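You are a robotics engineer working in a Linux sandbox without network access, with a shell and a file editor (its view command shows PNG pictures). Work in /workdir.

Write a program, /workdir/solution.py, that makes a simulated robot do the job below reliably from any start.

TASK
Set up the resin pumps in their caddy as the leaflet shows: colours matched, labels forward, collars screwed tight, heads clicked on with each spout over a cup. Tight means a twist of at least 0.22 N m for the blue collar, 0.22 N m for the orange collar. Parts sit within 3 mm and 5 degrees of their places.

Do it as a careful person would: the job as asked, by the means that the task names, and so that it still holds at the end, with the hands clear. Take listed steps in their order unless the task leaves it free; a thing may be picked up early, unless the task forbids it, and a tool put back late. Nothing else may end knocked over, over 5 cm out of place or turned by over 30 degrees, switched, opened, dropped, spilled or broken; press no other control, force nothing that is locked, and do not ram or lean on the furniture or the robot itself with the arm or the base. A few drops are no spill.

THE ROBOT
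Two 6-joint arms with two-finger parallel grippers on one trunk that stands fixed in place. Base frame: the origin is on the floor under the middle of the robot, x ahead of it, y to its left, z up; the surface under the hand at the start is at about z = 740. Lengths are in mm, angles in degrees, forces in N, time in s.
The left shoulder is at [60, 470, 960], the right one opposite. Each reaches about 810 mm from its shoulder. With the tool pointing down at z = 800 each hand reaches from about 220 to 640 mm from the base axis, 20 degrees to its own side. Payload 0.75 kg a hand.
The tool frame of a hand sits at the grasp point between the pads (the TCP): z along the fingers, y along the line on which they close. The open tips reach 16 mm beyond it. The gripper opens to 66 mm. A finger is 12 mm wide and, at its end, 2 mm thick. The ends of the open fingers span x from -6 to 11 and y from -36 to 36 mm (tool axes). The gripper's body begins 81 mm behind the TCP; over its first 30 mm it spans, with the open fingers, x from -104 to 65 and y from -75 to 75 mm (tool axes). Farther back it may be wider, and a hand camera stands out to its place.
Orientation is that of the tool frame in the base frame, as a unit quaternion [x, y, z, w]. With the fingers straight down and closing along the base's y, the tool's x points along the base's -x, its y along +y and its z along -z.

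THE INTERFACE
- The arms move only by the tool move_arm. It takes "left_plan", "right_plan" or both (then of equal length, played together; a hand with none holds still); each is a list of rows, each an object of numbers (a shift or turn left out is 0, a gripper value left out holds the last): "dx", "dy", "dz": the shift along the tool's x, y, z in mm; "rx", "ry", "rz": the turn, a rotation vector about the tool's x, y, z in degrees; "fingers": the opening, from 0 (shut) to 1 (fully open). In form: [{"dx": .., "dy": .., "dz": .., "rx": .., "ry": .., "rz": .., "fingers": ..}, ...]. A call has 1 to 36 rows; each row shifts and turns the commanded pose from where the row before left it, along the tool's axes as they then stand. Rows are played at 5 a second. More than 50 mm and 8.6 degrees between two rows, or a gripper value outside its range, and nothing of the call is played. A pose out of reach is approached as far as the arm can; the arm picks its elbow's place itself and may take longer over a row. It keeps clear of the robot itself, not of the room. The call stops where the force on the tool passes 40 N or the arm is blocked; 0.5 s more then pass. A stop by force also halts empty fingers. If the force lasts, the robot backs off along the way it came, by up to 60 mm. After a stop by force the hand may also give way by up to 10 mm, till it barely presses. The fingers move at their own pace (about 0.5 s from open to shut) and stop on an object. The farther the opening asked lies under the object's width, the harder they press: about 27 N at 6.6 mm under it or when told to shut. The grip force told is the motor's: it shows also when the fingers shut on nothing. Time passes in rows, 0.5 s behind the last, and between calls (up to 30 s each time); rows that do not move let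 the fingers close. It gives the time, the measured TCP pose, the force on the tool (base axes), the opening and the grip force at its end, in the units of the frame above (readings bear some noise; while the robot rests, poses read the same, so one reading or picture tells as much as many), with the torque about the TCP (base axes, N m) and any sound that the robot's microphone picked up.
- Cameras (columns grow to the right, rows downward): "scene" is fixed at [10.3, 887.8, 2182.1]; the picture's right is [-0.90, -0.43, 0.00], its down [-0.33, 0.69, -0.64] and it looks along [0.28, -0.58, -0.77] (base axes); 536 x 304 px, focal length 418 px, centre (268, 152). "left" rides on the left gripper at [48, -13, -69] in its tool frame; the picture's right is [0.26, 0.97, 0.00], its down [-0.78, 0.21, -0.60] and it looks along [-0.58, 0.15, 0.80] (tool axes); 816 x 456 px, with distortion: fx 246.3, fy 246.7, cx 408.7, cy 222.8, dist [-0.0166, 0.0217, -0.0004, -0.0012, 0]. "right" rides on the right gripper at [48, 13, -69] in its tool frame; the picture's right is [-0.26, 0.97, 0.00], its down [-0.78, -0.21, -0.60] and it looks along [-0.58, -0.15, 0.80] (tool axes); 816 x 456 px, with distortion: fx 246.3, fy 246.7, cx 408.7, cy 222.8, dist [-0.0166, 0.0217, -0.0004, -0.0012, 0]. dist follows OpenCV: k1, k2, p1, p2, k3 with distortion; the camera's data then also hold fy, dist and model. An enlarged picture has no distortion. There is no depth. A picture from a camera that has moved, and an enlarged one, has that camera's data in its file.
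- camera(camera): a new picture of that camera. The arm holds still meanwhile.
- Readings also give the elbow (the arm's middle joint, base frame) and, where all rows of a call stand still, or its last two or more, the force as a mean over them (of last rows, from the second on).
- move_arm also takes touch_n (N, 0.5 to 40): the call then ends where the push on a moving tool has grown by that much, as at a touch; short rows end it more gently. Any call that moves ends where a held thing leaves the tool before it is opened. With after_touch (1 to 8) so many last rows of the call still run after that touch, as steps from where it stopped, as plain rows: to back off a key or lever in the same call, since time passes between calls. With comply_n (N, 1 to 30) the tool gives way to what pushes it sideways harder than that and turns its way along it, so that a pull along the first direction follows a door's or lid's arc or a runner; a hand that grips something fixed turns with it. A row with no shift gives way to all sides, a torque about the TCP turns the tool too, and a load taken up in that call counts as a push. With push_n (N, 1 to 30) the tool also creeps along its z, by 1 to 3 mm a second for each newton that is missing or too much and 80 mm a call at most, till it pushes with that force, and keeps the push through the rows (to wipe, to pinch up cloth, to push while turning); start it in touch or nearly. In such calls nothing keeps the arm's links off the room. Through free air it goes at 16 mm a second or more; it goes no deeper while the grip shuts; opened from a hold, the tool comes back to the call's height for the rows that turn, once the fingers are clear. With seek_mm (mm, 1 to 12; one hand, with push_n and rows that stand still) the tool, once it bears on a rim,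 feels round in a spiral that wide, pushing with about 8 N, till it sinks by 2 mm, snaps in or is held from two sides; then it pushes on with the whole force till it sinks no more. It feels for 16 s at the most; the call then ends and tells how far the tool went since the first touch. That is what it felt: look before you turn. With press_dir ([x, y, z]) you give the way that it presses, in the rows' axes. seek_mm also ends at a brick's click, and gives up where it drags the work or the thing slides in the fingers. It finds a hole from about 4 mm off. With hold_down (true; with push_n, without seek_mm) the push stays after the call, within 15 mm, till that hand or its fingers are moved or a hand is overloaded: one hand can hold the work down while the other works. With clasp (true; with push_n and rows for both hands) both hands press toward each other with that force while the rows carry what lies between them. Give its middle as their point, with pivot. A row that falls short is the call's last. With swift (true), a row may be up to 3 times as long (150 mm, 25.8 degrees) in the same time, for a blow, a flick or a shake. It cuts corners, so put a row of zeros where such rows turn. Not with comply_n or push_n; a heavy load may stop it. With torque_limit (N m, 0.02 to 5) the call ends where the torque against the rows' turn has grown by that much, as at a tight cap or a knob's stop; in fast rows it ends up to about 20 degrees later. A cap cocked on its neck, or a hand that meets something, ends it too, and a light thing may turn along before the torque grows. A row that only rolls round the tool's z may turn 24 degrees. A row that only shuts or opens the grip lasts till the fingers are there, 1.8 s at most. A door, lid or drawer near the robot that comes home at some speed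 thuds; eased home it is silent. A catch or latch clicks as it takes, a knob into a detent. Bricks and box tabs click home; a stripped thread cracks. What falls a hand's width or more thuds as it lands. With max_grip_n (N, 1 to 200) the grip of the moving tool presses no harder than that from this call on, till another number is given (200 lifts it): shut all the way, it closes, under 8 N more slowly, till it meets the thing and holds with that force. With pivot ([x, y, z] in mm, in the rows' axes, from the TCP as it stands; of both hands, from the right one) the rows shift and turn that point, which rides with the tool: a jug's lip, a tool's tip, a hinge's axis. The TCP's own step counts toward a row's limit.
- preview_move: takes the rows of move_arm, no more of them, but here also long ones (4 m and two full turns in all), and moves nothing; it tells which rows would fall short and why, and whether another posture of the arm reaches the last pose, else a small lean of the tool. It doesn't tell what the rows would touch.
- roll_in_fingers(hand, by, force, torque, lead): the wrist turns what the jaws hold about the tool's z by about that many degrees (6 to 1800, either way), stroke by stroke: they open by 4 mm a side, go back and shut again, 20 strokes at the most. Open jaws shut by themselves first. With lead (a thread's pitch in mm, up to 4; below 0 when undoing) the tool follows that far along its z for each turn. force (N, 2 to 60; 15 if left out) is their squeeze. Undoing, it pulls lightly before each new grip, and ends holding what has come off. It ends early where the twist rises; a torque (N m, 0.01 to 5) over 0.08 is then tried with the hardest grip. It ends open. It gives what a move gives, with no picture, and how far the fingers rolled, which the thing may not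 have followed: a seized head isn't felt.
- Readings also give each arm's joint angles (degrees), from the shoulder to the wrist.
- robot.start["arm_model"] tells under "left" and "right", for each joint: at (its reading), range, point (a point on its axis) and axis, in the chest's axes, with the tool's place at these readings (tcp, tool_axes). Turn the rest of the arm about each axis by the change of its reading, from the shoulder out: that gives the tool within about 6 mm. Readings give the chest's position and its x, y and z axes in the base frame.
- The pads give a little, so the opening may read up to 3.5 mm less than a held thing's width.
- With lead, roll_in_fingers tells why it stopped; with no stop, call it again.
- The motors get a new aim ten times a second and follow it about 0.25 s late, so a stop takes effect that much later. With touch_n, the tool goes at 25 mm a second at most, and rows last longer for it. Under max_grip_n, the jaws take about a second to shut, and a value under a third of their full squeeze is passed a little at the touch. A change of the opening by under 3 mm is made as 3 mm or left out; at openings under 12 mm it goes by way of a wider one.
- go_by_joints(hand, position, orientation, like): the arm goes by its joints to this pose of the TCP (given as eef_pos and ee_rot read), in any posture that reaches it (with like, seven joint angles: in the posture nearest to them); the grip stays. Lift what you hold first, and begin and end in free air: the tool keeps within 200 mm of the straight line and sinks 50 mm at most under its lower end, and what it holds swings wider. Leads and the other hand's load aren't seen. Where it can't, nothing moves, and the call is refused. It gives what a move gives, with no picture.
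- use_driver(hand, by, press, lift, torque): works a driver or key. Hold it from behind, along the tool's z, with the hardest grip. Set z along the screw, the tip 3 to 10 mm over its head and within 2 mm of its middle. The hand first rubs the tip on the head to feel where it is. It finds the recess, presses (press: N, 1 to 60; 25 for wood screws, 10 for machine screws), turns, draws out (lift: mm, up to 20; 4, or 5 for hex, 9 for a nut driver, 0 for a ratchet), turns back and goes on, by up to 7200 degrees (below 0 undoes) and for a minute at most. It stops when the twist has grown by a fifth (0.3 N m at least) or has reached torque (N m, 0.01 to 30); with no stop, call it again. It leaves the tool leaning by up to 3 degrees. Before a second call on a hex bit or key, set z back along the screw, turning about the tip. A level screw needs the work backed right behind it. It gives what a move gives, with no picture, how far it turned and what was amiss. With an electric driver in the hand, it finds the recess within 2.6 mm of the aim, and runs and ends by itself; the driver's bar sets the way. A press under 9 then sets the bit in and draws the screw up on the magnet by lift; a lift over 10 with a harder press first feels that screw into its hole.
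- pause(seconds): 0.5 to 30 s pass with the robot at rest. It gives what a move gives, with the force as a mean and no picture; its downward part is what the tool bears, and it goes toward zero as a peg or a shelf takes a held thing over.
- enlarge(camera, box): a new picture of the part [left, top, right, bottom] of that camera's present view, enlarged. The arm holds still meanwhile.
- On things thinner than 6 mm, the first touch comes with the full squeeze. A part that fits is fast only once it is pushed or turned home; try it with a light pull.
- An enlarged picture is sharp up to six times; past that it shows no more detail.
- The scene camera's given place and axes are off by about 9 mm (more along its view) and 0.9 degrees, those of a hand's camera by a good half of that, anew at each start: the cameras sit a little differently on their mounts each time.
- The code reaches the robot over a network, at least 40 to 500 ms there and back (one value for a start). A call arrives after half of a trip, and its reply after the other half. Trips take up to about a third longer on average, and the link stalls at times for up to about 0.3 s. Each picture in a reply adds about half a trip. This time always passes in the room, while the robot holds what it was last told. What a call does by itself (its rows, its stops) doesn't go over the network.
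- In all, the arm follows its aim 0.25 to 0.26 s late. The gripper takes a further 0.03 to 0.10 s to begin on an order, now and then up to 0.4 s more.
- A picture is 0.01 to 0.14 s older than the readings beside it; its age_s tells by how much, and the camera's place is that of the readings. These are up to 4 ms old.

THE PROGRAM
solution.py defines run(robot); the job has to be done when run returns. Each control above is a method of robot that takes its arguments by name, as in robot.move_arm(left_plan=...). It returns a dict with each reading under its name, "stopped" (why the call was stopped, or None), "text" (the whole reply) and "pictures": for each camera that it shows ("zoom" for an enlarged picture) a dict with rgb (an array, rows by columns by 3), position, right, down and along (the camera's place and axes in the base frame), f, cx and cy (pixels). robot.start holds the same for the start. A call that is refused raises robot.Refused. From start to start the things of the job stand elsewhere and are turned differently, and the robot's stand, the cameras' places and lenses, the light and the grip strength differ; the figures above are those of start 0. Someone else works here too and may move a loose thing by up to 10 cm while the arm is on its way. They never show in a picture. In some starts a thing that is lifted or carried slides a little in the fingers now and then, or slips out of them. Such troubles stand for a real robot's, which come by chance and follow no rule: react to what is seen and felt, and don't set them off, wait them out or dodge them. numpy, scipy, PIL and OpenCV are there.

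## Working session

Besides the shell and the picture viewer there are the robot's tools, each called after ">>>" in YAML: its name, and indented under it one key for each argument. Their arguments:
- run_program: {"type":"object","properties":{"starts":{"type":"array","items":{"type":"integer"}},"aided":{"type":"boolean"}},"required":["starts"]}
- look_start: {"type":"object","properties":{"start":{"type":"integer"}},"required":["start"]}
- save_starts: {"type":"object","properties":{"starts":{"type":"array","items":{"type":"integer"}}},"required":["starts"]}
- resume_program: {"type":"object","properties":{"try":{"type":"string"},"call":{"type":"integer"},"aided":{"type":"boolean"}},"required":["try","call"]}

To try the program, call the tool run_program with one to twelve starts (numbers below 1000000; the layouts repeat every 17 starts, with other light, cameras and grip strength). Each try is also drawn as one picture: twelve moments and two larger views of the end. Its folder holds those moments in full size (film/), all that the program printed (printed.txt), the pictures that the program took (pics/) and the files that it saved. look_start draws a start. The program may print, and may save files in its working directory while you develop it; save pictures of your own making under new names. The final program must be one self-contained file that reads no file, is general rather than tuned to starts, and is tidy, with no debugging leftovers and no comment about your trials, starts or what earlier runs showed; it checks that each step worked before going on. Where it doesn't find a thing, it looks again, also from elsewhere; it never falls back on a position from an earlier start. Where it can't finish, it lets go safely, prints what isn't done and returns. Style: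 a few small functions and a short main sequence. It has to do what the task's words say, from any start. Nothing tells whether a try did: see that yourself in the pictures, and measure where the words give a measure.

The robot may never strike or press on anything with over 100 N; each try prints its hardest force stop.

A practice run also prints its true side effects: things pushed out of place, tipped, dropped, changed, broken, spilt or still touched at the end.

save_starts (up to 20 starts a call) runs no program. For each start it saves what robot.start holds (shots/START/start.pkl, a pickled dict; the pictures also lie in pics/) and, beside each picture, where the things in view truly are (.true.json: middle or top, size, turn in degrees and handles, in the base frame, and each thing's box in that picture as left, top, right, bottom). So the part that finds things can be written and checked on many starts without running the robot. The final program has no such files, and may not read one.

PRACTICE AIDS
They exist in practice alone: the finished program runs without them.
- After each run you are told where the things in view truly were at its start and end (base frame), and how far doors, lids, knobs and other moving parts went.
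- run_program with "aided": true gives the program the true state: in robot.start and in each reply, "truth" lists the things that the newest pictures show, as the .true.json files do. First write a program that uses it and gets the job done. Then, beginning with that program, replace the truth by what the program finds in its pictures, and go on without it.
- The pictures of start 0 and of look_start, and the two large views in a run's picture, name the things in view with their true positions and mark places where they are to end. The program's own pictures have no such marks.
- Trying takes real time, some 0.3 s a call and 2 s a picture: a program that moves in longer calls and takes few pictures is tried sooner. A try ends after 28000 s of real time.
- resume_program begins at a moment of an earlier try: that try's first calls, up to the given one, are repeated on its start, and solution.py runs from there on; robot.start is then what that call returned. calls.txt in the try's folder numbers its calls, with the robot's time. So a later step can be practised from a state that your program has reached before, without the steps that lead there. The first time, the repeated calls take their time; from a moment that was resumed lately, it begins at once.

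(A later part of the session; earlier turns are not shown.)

```bash
cd /workdir; cp -r src /tmp/src_043; cat src/a_geometry.py src/b_world.py
```

```text
"""Sets up two resin pumps in their caddy: bottles, pumps, collars, heads and cups.

The hand cameras fit solid models to their pictures. One Kalman filter holds the
poses of all things together with the errors of both arms. Grips and paths are
chosen by reach and clearance, and every step is looked at before the next begins.
Lengths are in mm, angles in degrees, forces in N.
"""
import contextlib
import functools
import itertools
import re

import cv2
import numpy as np
from numpy.linalg import inv, norm
from scipy.spatial import ConvexHull, cKDTree
from scipy.spatial.transform import Rotation

TABLE = 740.0
STAND_FRONT, STAND_TOP, MAST_X, MAST_RADIUS = 180.0, 835.0, -180.0, 110.0
WORK_AREA = ((180, -640), (760, 520))
COLOURS = ("blue", "orange")
UP = np.array([0.0, 0.0, 1.0])


class Trouble(Exception):
    """A step did not go as it should."""


# ---------------------------------------------------------------- rigid motions

def shift(x=0.0, y=0.0, z=0.0):
    """A translation; arrays give a stack of them."""
    offset = np.stack(np.broadcast_arrays(x, y, z), -1)
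    T = np.zeros(offset.shape[:-1] + (4, 4)) + np.eye(4)
    T[..., :3, 3] = offset
    return T


def turn(axis, angle):
    """A rotation about "x", "y" or "z"; an array gives a stack of them."""
    i, j = {"x": (1, 2), "y": (2, 0), "z": (0, 1)}[axis]
    angle = np.radians(angle)
    T = np.zeros(np.shape(angle) + (4, 4)) + np.eye(4)
    T[..., i, i] = T[..., j, j] = np.cos(angle)
    T[..., j, i], T[..., i, j] = np.sin(angle), -np.sin(angle)
    return T


def twist(v):
    """The motion with shift v[:3] and rotation vector v[3:]."""
    T = shift(*v[:3])
    T[:3, :3] = cv2.Rodrigues(np.radians(np.array(v[3:], float)))[0]
    return T


def untwist(T):
    return np.r_[T[:3, 3], Rotation.from_matrix(T[:3, :3]).as_rotvec(degrees=True)]


def adjoint(T):
    """Takes a small twist from the axes of T to the axes in which T is given."""
    A = np.zeros((6, 6))
    A[:3, :3] = A[3:, 3:] = T[:3, :3]
    A[:3, 3:] = np.radians(np.cross(T[:3, 3], T[:3, :3].T).T)
    return A


def carry(T, points):
    """The points moved by T, or by each of a stack."""
    return np.atleast_2d(points) @ np.swapaxes(T[..., :3, :3], -1, -2) + T[..., None, :3, 3]


def unit(v):
    return v / (norm(v, axis=-1, keepdims=True) + 1e-12)


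def angle_between(a, b):
    return np.degrees(np.arccos(np.clip((unit(a) * unit(b)).sum(-1), -1, 1)))


def aligning(a, b):
    """The least rotation that takes direction a to direction b, or a stack of them."""
    turns = unit(np.cross(a, b) + 1e-12) * angle_between(a, b)[..., None]
    T = np.zeros((*turns.shape[:-1], 4, 4)) + np.eye(4)
    T[..., :3, :3] = Rotation.from_rotvec(turns.reshape(-1, 3), degrees=True).as_matrix().reshape(*turns.shape, 3)
    return T


def combos(*values):
    """All combinations of the values, as one array for each argument."""
    return np.array(list(itertools.product(*values)), float).T


def yaw_of(T):
    return np.degrees(np.arctan2(T[1, 0], T[0, 0]))


def wrap(angle):
    return (angle + 180) % 360 - 180


# ---------------------------------------------------------------- solid models

def ball_around(points):
    centre = (points.min(0) + points.max(0)) / 2
    return centre, norm(points - centre, axis=1).max()


class Piece:
    """A convex solid of one colour."""

    def __init__(self, corners, colour):
        self.corners, self.colour = np.array(corners, float), colour
        hull = ConvexHull(self.corners)
        self.planes = np.unique(hull.equations.round(4), axis=0)
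        self.faces = self.corners[hull.simplices]
        self.centre, self.radius = ball_around(self.corners)

    def skin(self, gap):
        """Points on the surface, about this far apart."""
        points = []
        for face in self.faces:
            a, b, c = np.roll(face, -norm(face[[1, 2, 0]] - face[[2, 0, 1]], axis=1).argmin(), 0)
            along = np.linspace(0, 1, int(2 * max(norm(b - a), norm(c - a)) / gap) + 2)
            across = np.linspace(0, 1, int(2 * norm(c - b) / gap) + 2)
            points.append(a + along[:, None, None] * (b - a + across[:, None] * (c - b)))
        points = np.vstack([self.corners] + [p.reshape(-1, 3) for p in points])
        return points[np.unique(np.round(points / gap), axis=0, return_index=True)[1]]


def box(xs, ys, zs, colour, bevel=0.0):
    corners = combos(xs, ys, zs).T
    if not bevel:
        return Piece(corners, colour)
    outward = np.sign(corners - corners.mean(0))[:, None]
    rounding = unit(combos((0, 1), (0, 1), (0, 1)).T[1:]) - 1
    return Piece((corners[:, None] + outward * bevel * rounding).reshape(-1, 3), colour)


def lathe(profile, colour, at=np.eye(4), sides=32):
    """A body of revolution about z through the (radius, height) pairs."""
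    rings = turn("z", np.arange(sides) * 360 / sides)
    corners = carry(rings, [(1.003 * r, 0, z) for r, z in profile]).reshape(-1, 3)
    return Piece(carry(at, corners), colour)


def hole(radius, z, at=np.eye(4)):
    return lathe([(radius, z - 0.02), (radius, z + 0.02)], "hole", at)


def rod(start, end, radius, colour, round_end=False):
    way = np.subtract(end, start)
    dome = [(0.87 * radius, norm(way) + 0.5 * radius), (0.5 * radius, norm(way) + 0.87 * radius)]
    profile = [(radius, 0), (radius, norm(way))] + (dome if round_end else [])
    return lathe(profile, colour, shift(*start) @ aligning(UP, way), 20)


POCKET = {"blue": (-55, 28), "orange": (55, 28)}
RING = {"blue": (-55, -34), "orange": (55, -34)}
RACK_HOLE = {"blue": (40, 75, 132), "orange": (-40, 75, 132)}
FINGER = [(16, (-2.3, 7.7), (-0.06, 1.58)), (-22, (-16, 15.3), (3.75, 18.4)),
          (-45, (-26, 28), (5, 28)), (-73, (-20, 20), (5, 30))]
FINGERTIPS = np.array([2.7, 0, 16])
CADDY_FLOOR, POCKET_RIM, BOTTLE_HEIGHT, STEM_TOP = 16, 40, 128, 35.8
BOTTLE_WEIGHT = (0, 0, 55)
LABEL = np.array([(-23.0, -28, 30), (23, -28, 30), (23, -28, 98), (-23, -28, 98)])


def caddy_pieces():
    pieces = [box((-110, 110), (-75, 75), (0, CADDY_FLOOR), "dark", 2)]
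    span, height = np.array([-33.5, 33.5]), (CADDY_FLOOR, POCKET_RIM)
    for colour in COLOURS:
        x, y = POCKET[colour]
        for wall in (np.array([-33.5, -28.75]), np.array([28.75, 33.5])):
            pieces += [box(x + wall, y + span, height, colour), box(x + span, y + wall, height, colour)]
        at = shift(*RING[colour])
        pieces += [lathe([(21, CADDY_FLOOR), (21, 24)], "white", at), hole(16.4, 24, at)]
    return pieces


def board_pieces():
    return [box((-100, 100), (-110, 110), (0, 8), "wood")]


def rack_pieces(*hanging):
    """The pump rack, with the tops of the pumps of these colours."""
    pieces = board_pieces() + [box((-75, 75), (55, 95), (114, 132), "wood")]
    pieces += [Piece(piece.corners + RACK_HOLE[colour], colour) for colour in hanging for piece in pump_pieces(colour)[:3]]
    pieces += [box(xs, (55, 95), (8, 114), "wood") for xs in ((-75, -65), (65, 75))]
    for x in (-15, 60):
        pieces += [lathe([(4, 8), (4, 30)], "wood", shift(x, -54), 12),
                   box((x - 8, x + 8), (-17, -11), (8, 32), "wood")]
    return pieces


def leaflet_pieces():
    return [Piece([(x, y + back, z) for x in (-210, 210) for y, z in ((-96.5, 0), (45, 263))
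                   for back in (0, 3)], "paper")]


def bottle_pieces(colour=None, face=0):
    """A bottle, with a label of this colour on one of its four faces if that is known."""
    label = carry(turn("z", 90 * face), np.vstack([LABEL, LABEL - (0, 0.2, 0)]))
    return [box((-28, 28), (-28, 28), (0, 108.5), "cream", 4.4),
            lathe([(13.7, 108.5), (13.7, 125.5), (13.2, BOTTLE_HEIGHT)], "cream"),
            hole(10.4, BOTTLE_HEIGHT)] + ([Piece(label, colour)] if colour else [])


def pump_pieces(colour):
    return [lathe([(13, 0), (13, 1.6)], colour), lathe([(7, 1.6), (7, 15)], colour),
            lathe([(4, 15), (4, 35.3), (3.5, STEM_TOP)], colour),
            lathe([(3, -41), (9, -32), (9, 0)], "tube"), lathe([(1.2, -120), (3, -117.5), (3, -41)], "tube", sides=16)]


def collar_pieces(colour):
    return [lathe([(17.85, 0), (17.85, 16.4), (17, 17.5)], colour), hole(7.6, 17.5), hole(14.5, 0)]


def head_pieces(colour):
    return [lathe([(8.5, 0), (8.5, 12.5)], colour), hole(5.1, 0),
            lathe([(8.5, 12.5), (13, 15.4), (13, 21.5), (11.8, 25)], colour),
            rod((8, 0, 20.2), (58.2, 0, 18), 3.5, colour, round_end=True),
            rod((58.2, 0, 18), (62.4, 0, 7.8), 3.5, colour)]


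def cup_pieces():
    return [lathe([(13.8, 0), (19, 42.3)], "yellow")]


def hand_pieces(side, opening):
    """Fingers, rail, motor, wrist, camera and housing of the hand on this side of the robot."""
    housing = [(x, y, z) for y in (-23, 23) for x, z in ((-100, -102), (-114, -126), (-74, -153), (-56, -122))]
    pieces = [box((-22, 26), (-75, 75), (-99, -73), "robot"), box((-60, 24), (-25, 25), (-142, -99), "robot"),
              lathe([(36, -230), (36, -142)], "robot", sides=8), Piece(housing, "robot"),
              box((40, 65), (-13 * side - 12, -13 * side + 12), (-92, -70), "robot")]
    for sign in (-1, 1):
        sections = [[(x, sign * (y + opening / 2), z) for x in xs for y in ys] for z, xs, ys in FINGER]
        pieces += [Piece(sections[0] + sections[1], "finger"), Piece(sum(sections[1:], []), "robot")]
    return pieces


# ---------------------------------------------------------------- what is known of the world

class World:
    """The robot, the things, and the covariance of all that is estimated."""

    def begin(self, robot):
        self.robot, self.frames, self.things, self.arms = robot, [], [], []
        self.covariance = np.zeros((0, 0))

    def enrol(self, frame, spread):
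        """Adds the frame's unknowns to the filter and gives their place in it."""
        count = len(self.covariance)
        self.frames.append(frame)
        self.covariance = np.pad(self.covariance, (0, len(spread)))
        block = slice(count, count + len(spread))
        self.covariance[block, block] = np.diag(np.square(spread))
        return block

    def fuse(self, residual, noise):
        """An iterated Kalman update; residual() gives the misfit and its Jacobian."""
        P, done = self.covariance, np.zeros(len(self.covariance))
        for _ in range(3):
            misfit, H = residual()
            gain = np.linalg.solve(H @ P @ H.T + noise, H @ P).T
            step = gain @ (H @ done - misfit) - done
            for frame in self.frames:
                frame.nudge(step[frame.block])
            done += step
        P = P - gain @ H @ P
        self.covariance = (P + P.T) / 2

    def all(self, *kinds):
        return [thing for thing in self.things if thing.kind in kinds]

    def one(self, kind, colour=None):
        return next(thing for thing in self.all(kind) if thing.colour == colour)

    def solids(self, *without):
        """Everything with a known place that can hide or be hit."""
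        things = self.things + [arm.hand for arm in self.arms]
        return [thing for thing in things if thing.known and thing not in without]


world = World()


class Frame:
    """A pose that is estimated relative to a parent, or to the robot's base."""

    def __init__(self, parent, local, spread):
        self.parent, self.local = parent, local
        self.block = world.enrol(self, spread)

    def pose(self):
        return self.parent.pose() @ self.local if self.parent else self.local

    def jacobian(self):
        """How the pose moves, in base axes, with each unknown of the filter."""
        J = self.parent.jacobian() if self.parent else np.zeros((6, len(world.covariance)))
        J[:, self.block] = adjoint(self.pose())
        return J

    def nudge(self, step):
        self.local = self.local @ twist(step)


def spread(mm, degrees):
    return np.repeat([mm, degrees], 3).astype(float)


class Thing(Frame):
    """A body made of convex pieces."""

    def __init__(self, kind, pieces, colour=None):
        super().__init__(None, np.eye(4), np.zeros(6))
        self.kind, self.colour, self.known = kind, colour, False
        self.fast = False  # screwed tight or clicked on
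        self.taken_from = None  # its pose before it was last picked up
        self.seats = {}  # for each thing that it might have dropped into: its pose on that
        self.labels = np.zeros((4, 3))  # of a bottle: how often each face showed blue, orange or blank
        self.shape(pieces)

    def shape(self, pieces):
        self.pieces, self.corners = pieces, np.vstack([piece.corners for piece in pieces])
        self.centre, self.radius = ball_around(self.corners)
        self.cloud = np.vstack([piece.skin(3 + self.radius / 50) for piece in pieces])

    def __str__(self):
        return f"{self.colour} {self.kind}" if self.colour else self.kind

    def middle(self):
        return carry(self.pose(), self.centre)[0]

    def marks(self, count, margin=0.0):
        """Some points on the thing, in the base frame, or this much farther out."""
        points = self.cloud[::len(self.cloud) // count + 1]
        return carry(self.pose(), points + margin * unit(points - self.centre))

    def pivot(self):
        """The frame about which the thing would slide and tip: the hand that holds it, or its own middle."""
        return inv(self.local) if self.parent in world.arms else shift(*self.centre)

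    def covariance(self, doubt):
        A = adjoint(self.pivot())
        return A @ np.diag(np.square(doubt)) @ A.T

    def loosen(self, doubt):
        """The thing may have moved by so much along and about the axes of its pivot."""
        world.covariance[self.block, self.block] += self.covariance(doubt)

    def put(self, T, doubt, parent=None):
        """Takes the thing to be at T and to go with parent, whatever was believed before."""
        self.parent, self.local, self.known = parent, inv(parent.pose()) @ T if parent else T, True
        world.covariance[self.block, :] = world.covariance[:, self.block] = 0
        self.loosen(doubt)
```

```bash
cd /workdir; cat src/c_arm.py src/f_plan.py
```

```text
# ---------------------------------------------------------------- the arms

UPPER_ARM, FOREARM, HAND = (59.55, 300.0), 300.0, 199.7
JOINT_LIMITS = np.array([[-120, -100, 6, -171, -101, -171], [120, 66, 174, 171, 122, 171]])
JOINT_PLAY = np.array([0.24, 0.65, 0.34, 0.08, 0.1, 0.25])
JOINT_STIFFNESS = np.radians([43, 265, 227, 78, 37, 10.4])
FULL_OPENING = 66.0
FLANGE = turn("y", 90)
FELL_SHORT = "out of reach"


class Arm:
    """One arm, with the errors of its joint readings as unknowns of the filter.

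    Each joint has a fixed offset and one that wanders with the posture, and
    shoulder, elbow and wrist sag under the weight that they hold out.
    """
    OFFSET, WANDER, SAG = [0.8, 1.0, 1.2, 2.5, 2.5, 2.5], [0.08, 0.12, 0.12, 0.2, 0.2, 0.2], [0.5] * 3

    def __init__(self, name, side):
        self.name, self.side = name, side
        self.shoulder = np.array([60.0, 470 * side, 960])
        self.block = world.enrol(self, self.OFFSET + self.WANDER + self.SAG)
        self.errors = np.zeros(15)
        right, along = np.array([0.2555 * side, 0.9668, 0]), unit(np.array([-0.5763, 0.1523 * side, 0.8029]))
        right = unit(right - along * (along @ right))
        self.mount = shift(47.7, -12.6 * side, -68.9)
        self.mount[:3, :3] = np.c_[right, np.cross(along, right), along]
        self.camera, self.mount_offsets = Frame(self, self.mount, (3.5, 3.5, 7, 0.5, 0.5, 0.5)), []
        self.hand = Thing("hand", hand_pieces(side, FULL_OPENING))
        self.hand.put(np.eye(4), np.zeros(6))
        self.hand.parent, self.opening = self, FULL_OPENING
        self.held = self.width = self.readings = self.grey = None
        self.play, self.lead = JOINT_PLAY, np.zeros(6)
        self.note(world.robot.start)

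    def links(self, q):
        """The frames of the six joints and of the tool, at angles q or a stack of them."""
        q = np.moveaxis(q, -1, 0)
        waist = shift(*self.shoulder) @ turn("z", q[0])
        shoulder = waist @ turn("y", q[1])
        elbow = shoulder @ shift(UPPER_ARM[0], 0, UPPER_ARM[1]) @ turn("y", q[2] - 90)
        roll = elbow @ shift(FOREARM) @ turn("x", q[3])
        bend = roll @ turn("y", q[4])
        spin = bend @ turn("x", q[5])
        return waist, shoulder, elbow, roll, bend, spin, spin @ shift(HAND) @ FLANGE

    def forward(self, q):
        return self.links(q)[-1]

    def inverse(self, T, bend):
        """The joint angles for tool poses T with the wrist bent to that side (1 or -1)."""
        x, y, z = np.moveaxis(T[..., :3, 3] - HAND * T[..., :3, 2] - self.shoulder, -1, 0)
        upper, span = np.hypot(*UPPER_ARM), np.sqrt(x * x + y * y + z * z)
        with np.errstate(invalid="ignore"):
            lift = np.arccos((upper ** 2 + span ** 2 - FOREARM ** 2) / (2 * upper * span))
            fold = np.arccos((span ** 2 - upper ** 2 - FOREARM ** 2) / (2 * upper * FOREARM))
        rise = np.arctan2(z, np.hypot(x, y)) + lift
        waist, pitch = np.degrees(np.arctan2(y, x)), np.degrees(fold - rise)
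        shoulder = np.degrees(np.arctan2(*UPPER_ARM[::-1]) - rise)
        M = turn("y", -pitch) @ turn("z", -waist) @ T @ FLANGE.T
        wrist = [np.arctan2(bend * M[..., 1, 0], -bend * M[..., 2, 0]), bend * np.arccos(M[..., 0, 0].clip(-1, 1)),
                 np.arctan2(bend * M[..., 0, 1], bend * M[..., 0, 2])]
        return np.stack([waist, shoulder, pitch + 90 - shoulder, *np.degrees(wrist)], -1)

    def error_map(self, q):
        """How the unknowns make up the error of each joint reading."""
        links = self.links(q)
        lever = [(links[-1][:3, 3] - links[j][:3, 3]) @ np.cross(links[j][:3, 1], UP) for j in (1, 2, 4)]
        sag = np.zeros((6, 3))
        sag[(1, 2, 4), (0, 1, 2)] = np.divide(lever, (600, 400, HAND))
        return np.c_[np.eye(6), np.eye(6), sag]

    def joints(self):
        """The true joint angles, as far as they are known."""
        return self.readings + self.to_joints @ self.errors

    def pose(self):
        if self.true_pose is None:
            self.true_pose = self.forward(self.joints()) @ self.leftover
        return self.true_pose

    def screws(self, at=(0, 0, 0)):
        """How a degree of each joint shifts this point and turns the tool, in base axes."""
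        links = shift(*np.negative(at)) @ self.links(self.joints())
        return np.transpose([adjoint(T)[:, axis] for T, axis in zip(links, (5, 4, 4, 3, 4, 3))])

    def jacobian(self):
        J = np.zeros((6, len(world.covariance)))
        J[:, self.block] = self.screws() @ self.to_joints
        return J

    def nudge(self, step):
        self.errors, self.true_pose = self.errors + step, None

    def note(self, reply):
        """Takes in the readings of a reply."""
        angles = np.delete(reply[self.name + "_joint angles"], 2) * np.array([-self.side, 1, 1] + [-self.side, 1, -self.side])
        if self.readings is not None:
            self.let_wander(norm(angles - self.readings))
        self.readings, self.to_joints = angles, self.error_map(angles)
        self.force, self.torque = np.array(reply[self.name + "_force"]), np.array(reply[self.name + "_ft_torque"])
        if abs(reply[self.name + "_gripper_width"] - self.opening) > 0.3:
            self.opening = reply[self.name + "_gripper_width"]
            self.hand.shape(hand_pieces(self.side, self.opening))
        T = shift(*reply[self.name + "_eef_pos"])
        T[:3, :3] = Rotation.from_quat(reply[self.name + "_ee_rot"]).as_matrix()
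        self.note_pose(T)

    def note_camera(self, data):
        """Takes in the camera's place that comes with a picture, and learns which mount that assumes."""
        place = shift(*data["position"])
        place[:3, :3] = Rotation.from_matrix(np.c_[data["right"], data["down"], data["along"]]).as_matrix()
        self.mount_offsets.append(untwist(inv(self.forward(self.readings) @ self.mount) @ place))
        self.note_pose(place @ inv(self.mount @ twist(np.median(self.mount_offsets, axis=0))))

    def note_pose(self, T):
        self.leftover, self.true_pose = inv(self.forward(self.readings)) @ T, None

    def let_wander(self, travel):
        keep, P = np.exp(-travel / 90), world.covariance
        rows = np.arange(6, 12) + self.block.start
        P[rows, :] *= keep
        P[:, rows] *= keep
        P[rows, rows] += (1 - keep ** 2) * np.square(self.WANDER)
        self.errors[6:12] *= keep

    def friction(self):
        """How far the aim must lead each joint to move it; the shoulder needs more the more it bears."""
        load = self.to_joints[1, 12] * (1.2 if self.held and self.held.kind == "bottle" else 1)
        return self.play * (1, 0.25 + 0.85 * load, 1, 1, 1, 1)

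    def learn_play(self, lead, moved, short):
        """After a move: how far the aim now leads each joint, and how much lead a joint needs to turn back."""
        turned = (lead * self.lead < -self.friction() ** 2 / 2) & (norm(moved) < 15)
        self.play = self.play + 0.15 * turned * np.clip(short * np.sign(lead), -0.4, 0.4)
        self.play = np.clip(self.play, 0.6 * JOINT_PLAY, 1.6 * JOINT_PLAY)
        self.lead = np.clip(np.where(np.abs(moved) > 0.15, 2 * lead, lead + short), -self.friction(), self.friction())

    def other(self):
        return next(arm for arm in world.arms if arm is not self)


def listen(sounds):
    """A snap fastens the head that is nearest to a hand, and a pop frees it."""
    hands = np.array([arm.pose()[:3, 3] for arm in world.arms])
    for sound in re.findall("snap|pop", sounds):
        min(world.all("head"), key=lambda head: norm(hands - head.middle(), axis=1).min()).fast = sound == "snap"


def command(name, **arguments):
    """Calls a control of the robot and takes in its readings."""
    try:
        reply = getattr(world.robot, name)(**arguments)
    except world.robot.Refused as refusal:
        raise Trouble(f"{name} was refused: {refusal}") from None
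    for arm in world.arms:
        arm.note(reply)
    listen(str(reply.get("heard")))
    return reply


def rows_through(poses, mm, degrees):
    """Rows for move_arm that lead along the poses in steps no longer than given."""
    steps = np.array([untwist(inv(A) @ B) for A, B in zip(poses, poses[1:])])
    time = np.r_[0, np.cumsum(np.maximum(norm(steps[:, :3], axis=1) / mm, norm(steps[:, 3:], axis=1) / degrees) + 1e-6)]
    marks = np.interp(np.linspace(0, time[-1], int(time[-1]) + 2), time, np.arange(len(poses)))
    stops = [poses[k] @ twist(steps[k] * (mark - k)) for mark in marks for k in [min(int(mark), len(steps) - 1)]]
    return [dict(zip(("dx", "dy", "dz", "rx", "ry", "rz"), untwist(inv(A) @ B).tolist()))
            for A, B in zip(stops, stops[1:])]


def play(arm, aims, mm, degrees, opening=None, **options):
    """Takes the arm's aim through these joint angles, counted from the first; gives why it stopped, if it did."""
    rows = rows_through(arm.forward(np.array(aims)), mm, degrees) + [{}] * 2
    if opening is not None:
        rows[0]["fingers"] = float(np.clip(opening / FULL_OPENING, 0, 1))
    for first in range(0, len(rows), 36):
        reply = command("move_arm", **{arm.name + "_plan": rows[first:first + 36]}, **options)
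        if reply["stopped"] or FELL_SHORT in reply["text"]:
            arm.lead = np.zeros(6)
            return reply["stopped"] or FELL_SHORT


def follow(arm, path, mm=35, degrees=8, **options):
    """Moves through these joint angles, leading each joint by its play; gives why it stopped."""
    start, readings, lead = arm.joints(), arm.readings, arm.lead
    aims, reached = [readings + lead], start
    for q in path:
        moves = np.abs(q - reached) > arm.play / 4
        lead, reached = np.where(moves, np.sign(q - reached) * arm.friction(), lead), np.where(moves, q, reached)
        aims.append(reached - start + readings + lead - (arm.error_map(q) - arm.to_joints) @ arm.errors)
    stopped = play(arm, aims, mm, degrees, **options)
    if not stopped:
        arm.learn_play(lead, arm.readings - readings, aims[-1] - lead - arm.readings)
    return stopped


def strain_by(arm, change):
    """Changes the aim of each joint by so much, so that a tool that is held up presses more or less."""
    return play(arm, [arm.readings, arm.readings + change], 5, 2)


def bend_wrist(arm, side):
    """Bends a wrist that has stalled straight, to this side if the robot can follow that."""
    for bend, roll in itertools.product((14 * side, -14 * side), (0, 8, -8, 20, -20, 45, -45)):
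        aims = [arm.readings, arm.readings + (0, 0, 0, roll, bend - arm.readings[4], -roll)]
        rows = rows_through(arm.forward(np.array(aims)), 35, 8)
        if "short" not in world.robot.preview_move(**{arm.name + "_plan": rows})["text"]:
            return play(arm, aims, 35, 8)


def straight_path(arm, start, goal):
    """The joint angles that take the tool straight from joint angles start to pose goal."""
    T = arm.forward(start)
    way = untwist(inv(T) @ goal)
    count = int(norm(way[:3]) / 5 + norm(way[3:]) / 3) + 1
    path = arm.inverse(np.array([T @ twist(way * (k + 1) / count) for k in range(count)]), np.sign(start[4]))
    smooth = np.abs(np.diff(np.vstack([start, path]), axis=0)).max() < 30
    if not (smooth and np.all((path > JOINT_LIMITS[0] - 3) & (path < JOINT_LIMITS[1] + 3))):
        raise Trouble(f"the {arm.name} arm cannot go straight there")
    return path


def slide(arm, goal, mm=15, **options):
    """Moves the tool straight to a pose; gives why it stopped on the way, if it did."""
    return follow(arm, straight_path(arm, arm.joints(), goal @ inv(arm.leftover)), mm, 6, **options)


def settle(arm, goal, tolerance, point=(0, 0, 0), tries=6, blocked=np.inf):
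    """Corrects the pose till this point of the tool is where goal puts it; gives the distance that is left."""
    for done in range(tries + 1):
        miss = norm(carry(arm.pose(), point) - carry(goal, point))
        there = miss < tolerance and norm(untwist(inv(goal) @ arm.pose())[3:]) < max(tolerance, 1.5)
        if there or done == tries or done > 1 and miss > blocked:
            return miss
        if slide(arm, goal, 10):
            raise Trouble(f"the {arm.name} hand ran into something")


def fine_step(arm, point, move, rotation=(0, 0, 0), weights=(4, 4, 4), sinking=False):
    """Joint angles that move a point of the tool a little by the wrist alone, or by the sinking shoulder too.

    Waist and elbow stay as they are, since they start with a jerk.
    """
    slopes, weights = arm.screws(carry(arm.pose(), point)[0]), np.r_[weights, 1, 1, 1]
    used, step = [1, 3, 4, 5] if sinking else [3, 4, 5], np.zeros(6)
    step[used] = np.linalg.lstsq(weights[:, None] * slopes[:, used], weights * np.r_[move, rotation], None)[0]
    step[1] = max(step[1], 0)
    return arm.joints() + step


def centre(arm, goal):
    """Brings the tool's axis through the origin of goal, by the wrist alone."""
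    for _ in range(3):
        miss = goal[:3, 3] - arm.pose()[:3, 3]
        if norm(miss @ arm.pose()[:3, :2]) > 1.2:
            follow(arm, [fine_step(arm, (0, 0, 0), 0.8 * miss)])


def relax(arm):
    """Gives way to whatever the hand pushes against."""
    command("move_arm", **{arm.name + "_plan": [{}] * 6}, comply_n=1)
    arm.lead = np.zeros(6)


def set_fingers(arm, opening, **options):
    rows = [{"fingers": float(np.clip(opening / FULL_OPENING, 0, 1))}, {}]
    command("move_arm", **{arm.name + "_plan": rows}, **options)


# ---------------------------------------------------------------- reach and clearance

PADDING = 8


@functools.cache
def hand_balls(side, opening, padding):
    """Balls (x, y, z, radius) that cover a hand; the fingertips may come closer to things than the rest."""
    balls = []
    for piece in hand_pieces(side, opening):
        gap, radius = (7, max(padding, 0) / 4 - 4.5) if piece.colour == "finger" else (3 * max(padding, 4), padding)
        balls += [(*point, radius) for point in piece.skin(gap)]
    return np.array(balls)


def arm_cloud(arm):
    """Points on the hand, forearm and upper arm."""
    links, limb = arm.links(arm.joints()), [(30, 0), (30, FOREARM + 30)]
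    return np.vstack([carry(arm.pose(), arm.hand.cloud), carry(links[2], lathe(limb, "robot", FLANGE, 8).skin(20)),
                      carry(links[1], lathe(limb, "robot", np.eye(4), 8).skin(20))])


class Room:
    """What one arm has to keep clear of, leaving out the things named; the other arm may be about to descend."""

    def __init__(self, arm, *without, padding=PADDING, descent=0):
        self.arm, self.padding, other = arm, padding, arm.other()
        things = world.solids(arm.hand, arm.held, other.hand, *without)
        clouds = [carry(thing.pose(), thing.cloud) for thing in things] + [np.zeros((1, 3))]
        if other.hand not in without:
            clouds += list(arm_cloud(other) - np.linspace((0, 0, 0), descent * UP, 1 + int(descent / 15))[:, None])
        self.tree = cKDTree(np.vstack(clouds), balanced_tree=False, compact_nodes=False)
        planes = [piece.planes @ inv(thing.pose()) for thing in things for piece in thing.pieces] + [np.array([(0, 0, 1, 0)])]
        self.planes, self.firsts = np.vstack(planes), np.cumsum([0] + [len(some) for some in planes[:-1]])
        surveyed = all(thing.known for thing in world.all("rack", "bottle"))
        self.floor = TABLE if surveyed else TABLE + 165

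    def gaps(self, points, radii=0.0, limit=40.0):
        """The least clearance, up to limit, of each stack of balls."""
        near = self.tree.query(points, distance_upper_bound=limit + np.max(radii))[0]
        close = near < 7
        outside = np.maximum.reduceat(points[close] @ self.planes[:, :3].T + self.planes[:, 3], self.firsts, axis=1)
        near[close] = np.minimum(near[close], outside.min(1))
        x, y, z = np.moveaxis(points, -1, 0)
        robot = np.minimum(np.maximum(x - STAND_FRONT, z - STAND_TOP), np.hypot(x - MAST_X, y) - MAST_RADIUS)
        return np.minimum((np.min([near, robot, z - self.floor, 720 - np.abs(y)], axis=0) - radii).min(-1), limit)

    def clearance(self, q, opening, load=None, limit=40.0):
        """The clearance of the arm, and of a load given as points in the tool frame, at each q."""
        links, balls = self.arm.links(q), hand_balls(self.arm.side, round(opening), self.padding)
        if load is not None:
            balls = np.vstack([balls, np.c_[load, np.ones(len(load))]])
        forearm = carry(links[2], np.linspace((0, 0, 0), (FOREARM, 0, 0), 7))
        return np.minimum(self.gaps(carry(links[-1], balls[:, :3]), balls[:, 3], limit), self.gaps(forearm, 45, limit))


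def load_points(thing, in_hand):
    return carry(in_hand, thing.cloud[::len(thing.cloud) // 150 + 1]) if thing else None


def strain(q):
    """How awkward a posture is for fine work: 0 at ease, infinite where it will not do."""
    room = np.minimum(q - JOINT_LIMITS[0], JOINT_LIMITS[1] - q).min(-1)
    bend = np.abs(q[..., 4])
    cost = ramp(room, 25, 0) * 2 + ramp(bend, 35, 12) * 2 + ramp(q[..., 2], 55, 22) * 2 + ramp(np.abs(q[..., 3]), 60, 170)
    return np.where((room > 0) & (bend > 12) & (q[..., 2] > 22), cost, np.inf)


def travel(a, b):
    return norm((a - b) * (1, 1, 1, 0.7, 0.7, 0.5), axis=-1)


def postures(arm, *stages):
    """For stacks of poses that follow each other closely: the best joint angles of each, and their strain."""
    q = np.array([[arm.inverse(T, bend) for T in stages] for bend in (1, -1)])
    cost = strain(q).max(1)
    cost[np.abs(np.diff(q, axis=1)).max((1, 3), initial=0) > 60] = np.inf
    best, each = cost.argmin(0), np.arange(cost.shape[1])
    return np.swapaxes(q[best, :, each], 0, 1), cost[best, each]


def joint_path(stops):
    """Joint angles along straight lines through the stops; while the wrist is almost straight, only its bend changes."""
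    corners, bend = [stops[0]], np.eye(6)[4]
    for a, b in zip(stops, stops[1:]):
        if a[4] * b[4] < 0 or min(abs(a[4]), abs(b[4])) < 12:
            before, after = np.maximum(np.abs([a[4], b[4]]) - 12, 1e-6)
            middle = a + (b - a) * before / (before + after)
            corners += [middle + bend * (np.clip(end[4], -12, 12) - middle[4]) for end in (a, b)]
        corners.append(b)
    return np.vstack([np.linspace(a, b, int(travel(a, b) / 1.5) + 2)[1:] for a, b in zip(corners, corners[1:])])


def dangles(thing, grips):
    """Whether these grips take a bottle by its neck, so that it swings if the hand tips."""
    return (thing.kind == "bottle") & (norm(grips[..., :3, 3] - BOTTLE_WEIGHT, axis=-1) > 45)


def hanging(arm):
    return arm.held and dangles(arm.held, inv(arm.held.local)) and arm.held.pose()[2, 2] > 0.8


def levelled(arm, q, axis):
    """These postures with the tool turned about its grasp point so that an axis of it is upright; NaN where it cannot be."""
    poses = arm.forward(q)
    poses[..., :3, :3] = aligning((poses[..., :3, :3] * axis[..., None, :]).sum(-1), UP)[..., :3, :3] @ poses[..., :3, :3]
    level = arm.inverse(poses, np.sign(q[..., 4]))
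    return np.where((level > JOINT_LIMITS[0]) & (level < JOINT_LIMITS[1]), level, np.nan)


def route(arm, goal, opening):
    """Joint angles that lead clear of everything to goal, rising on the way where that is needed."""
    start, room = arm.joints(), Room(arm)
    load = load_points(arm.held, arm.held and arm.held.local)
    raised = [np.array([0, -lift, 0.3 * lift, 0, 0, 0]) for lift in (0, 6, 14, 26, 42)]
    vias = sorted(([start + a, goal + b] for a in raised for b in raised),
                  key=lambda via: travel(via[0], start) + travel(via[1], goal))
    scatter = raised[2] + np.random.default_rng(0).normal(size=(300, 2, 6)) * (14, 14, 18, 25, 25, 25)
    vias += list(np.array([start, goal]) + scatter[np.argsort(travel(scatter, 0).sum(1))])

    def clearance(q):
        swung = arm.forward(q)[:, None, :3, 3] - np.outer((60, 95), UP)
        return np.minimum(room.clearance(q, opening, load, 25), room.gaps(swung, 30) if hanging(arm) else 25)

    ends = clearance(np.array([start, goal]))
    for level, margin, via in itertools.product((True, False)[not hanging(arm):], (22, 10), vias):
        path = joint_path(np.vstack([start, np.clip(via, *JOINT_LIMITS), goal]))
        path = levelled(arm, path, arm.held.local[:3, 2]) if level else path
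        if np.all(np.abs(np.diff(np.vstack([start, path, goal]), axis=0)) < 8):
            need = np.minimum(np.minimum(ends[0] + travel(path, start) - 4, ends[1] + travel(path, goal) - 4), margin)
            if all(np.all(clearance(path[k::5]) >= need[k::5]) for k in range(min(5, len(path)))):
                return path
    raise Trouble(f"no clear way for the {arm.name} arm")


def follow_range(arm, room, poses, posture, opening):
    """The joint angles for as many of these tool poses as the arm can go through from a posture."""
    path = arm.inverse(poses, np.sign(posture[4]))
    path = path[:np.r_[np.abs(np.diff(np.vstack([posture, path]), axis=0)).max(1) < 25, False].argmin()]
    if not len(path):
        return path
    good = np.isfinite(strain(path)) & (room.clearance(path, opening) > 6) | (travel(path, posture) < 4)
    return path[:np.r_[good, False].argmin()]


def go(arm, goal, opening=None):
    """Moves to these joint angles; the fingers keep their grip, or take this opening on the way."""
    for _ in range(5):
        if abs(arm.readings[4]) < 5:
            bend_wrist(arm, np.sign(goal[4]))
        path = route(arm, goal, max(arm.opening, opening or 0))
        stopped = follow(arm, path, *((28, 6.5) if arm.held else (40, 8.2)), opening=opening)
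        if stopped and stopped != FELL_SHORT:
            raise Trouble(f"the {arm.name} arm was stopped: {stopped}")
        if travel(arm.joints(), goal) < 12:
            return
    raise Trouble(f"the {arm.name} arm did not get there")


def park(arm):
    goal = arm.inverse(shift(270, 480 * arm.side, 1000) @ turn("y", 180), 1)
    if travel(arm.joints(), goal) > 10:
        go(arm, goal)


def viewpoints(arm, target, distance, slant, unlike=(), thing=None, descent=0):
    """Postures that show target from about this distance and slant, unlike the directions named: each (cost, posture) beats the last."""
    heading, tilt, roll, far = combos(range(0, 360, 20), (3, 18, 32, 46, 60, 72), range(0, 360, 30), (1, 1.3, 1.7, 2.3))
    sight = shift(*target) @ turn("z", heading) @ turn("y", 180 - tilt) @ turn("z", roll) @ shift(z=-distance * far)
    (q,), cost = postures(arm, sight @ turn("x", -22) @ inv(arm.camera.local))
    cost = cost / 2 + np.abs(tilt - slant) / 15 + (far - 1) * 3 + travel(q, arm.joints()) / 70
    for direction in unlike:
        cost += 4 * ramp(angle_between(sight[:, :3, 2], direction), 50, 0)
    idle = () if arm.other().held else (arm.other().hand,)
    room, load = Room(arm, *idle, descent=descent), load_points(arm.held, arm.held and arm.held.local)
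    marks = thing.marks(30) if thing else np.array([target])
    others, least = posed(world.solids(thing, arm.held, arm.hand, *idle)), np.inf
    for k in np.argsort(cost):
        if cost[k] < least and room.clearance(q[k], FULL_OPENING, load) > 25:
            eye = sight[k, :3, 3]
            hidden = np.mean(cast(eye, unit(marks - eye), others)[0] < norm(marks - eye, axis=1) - 8)
            if cost[k] + 6 * hidden < least:
                least = cost[k] + 6 * hidden
                yield least, q[k]
```

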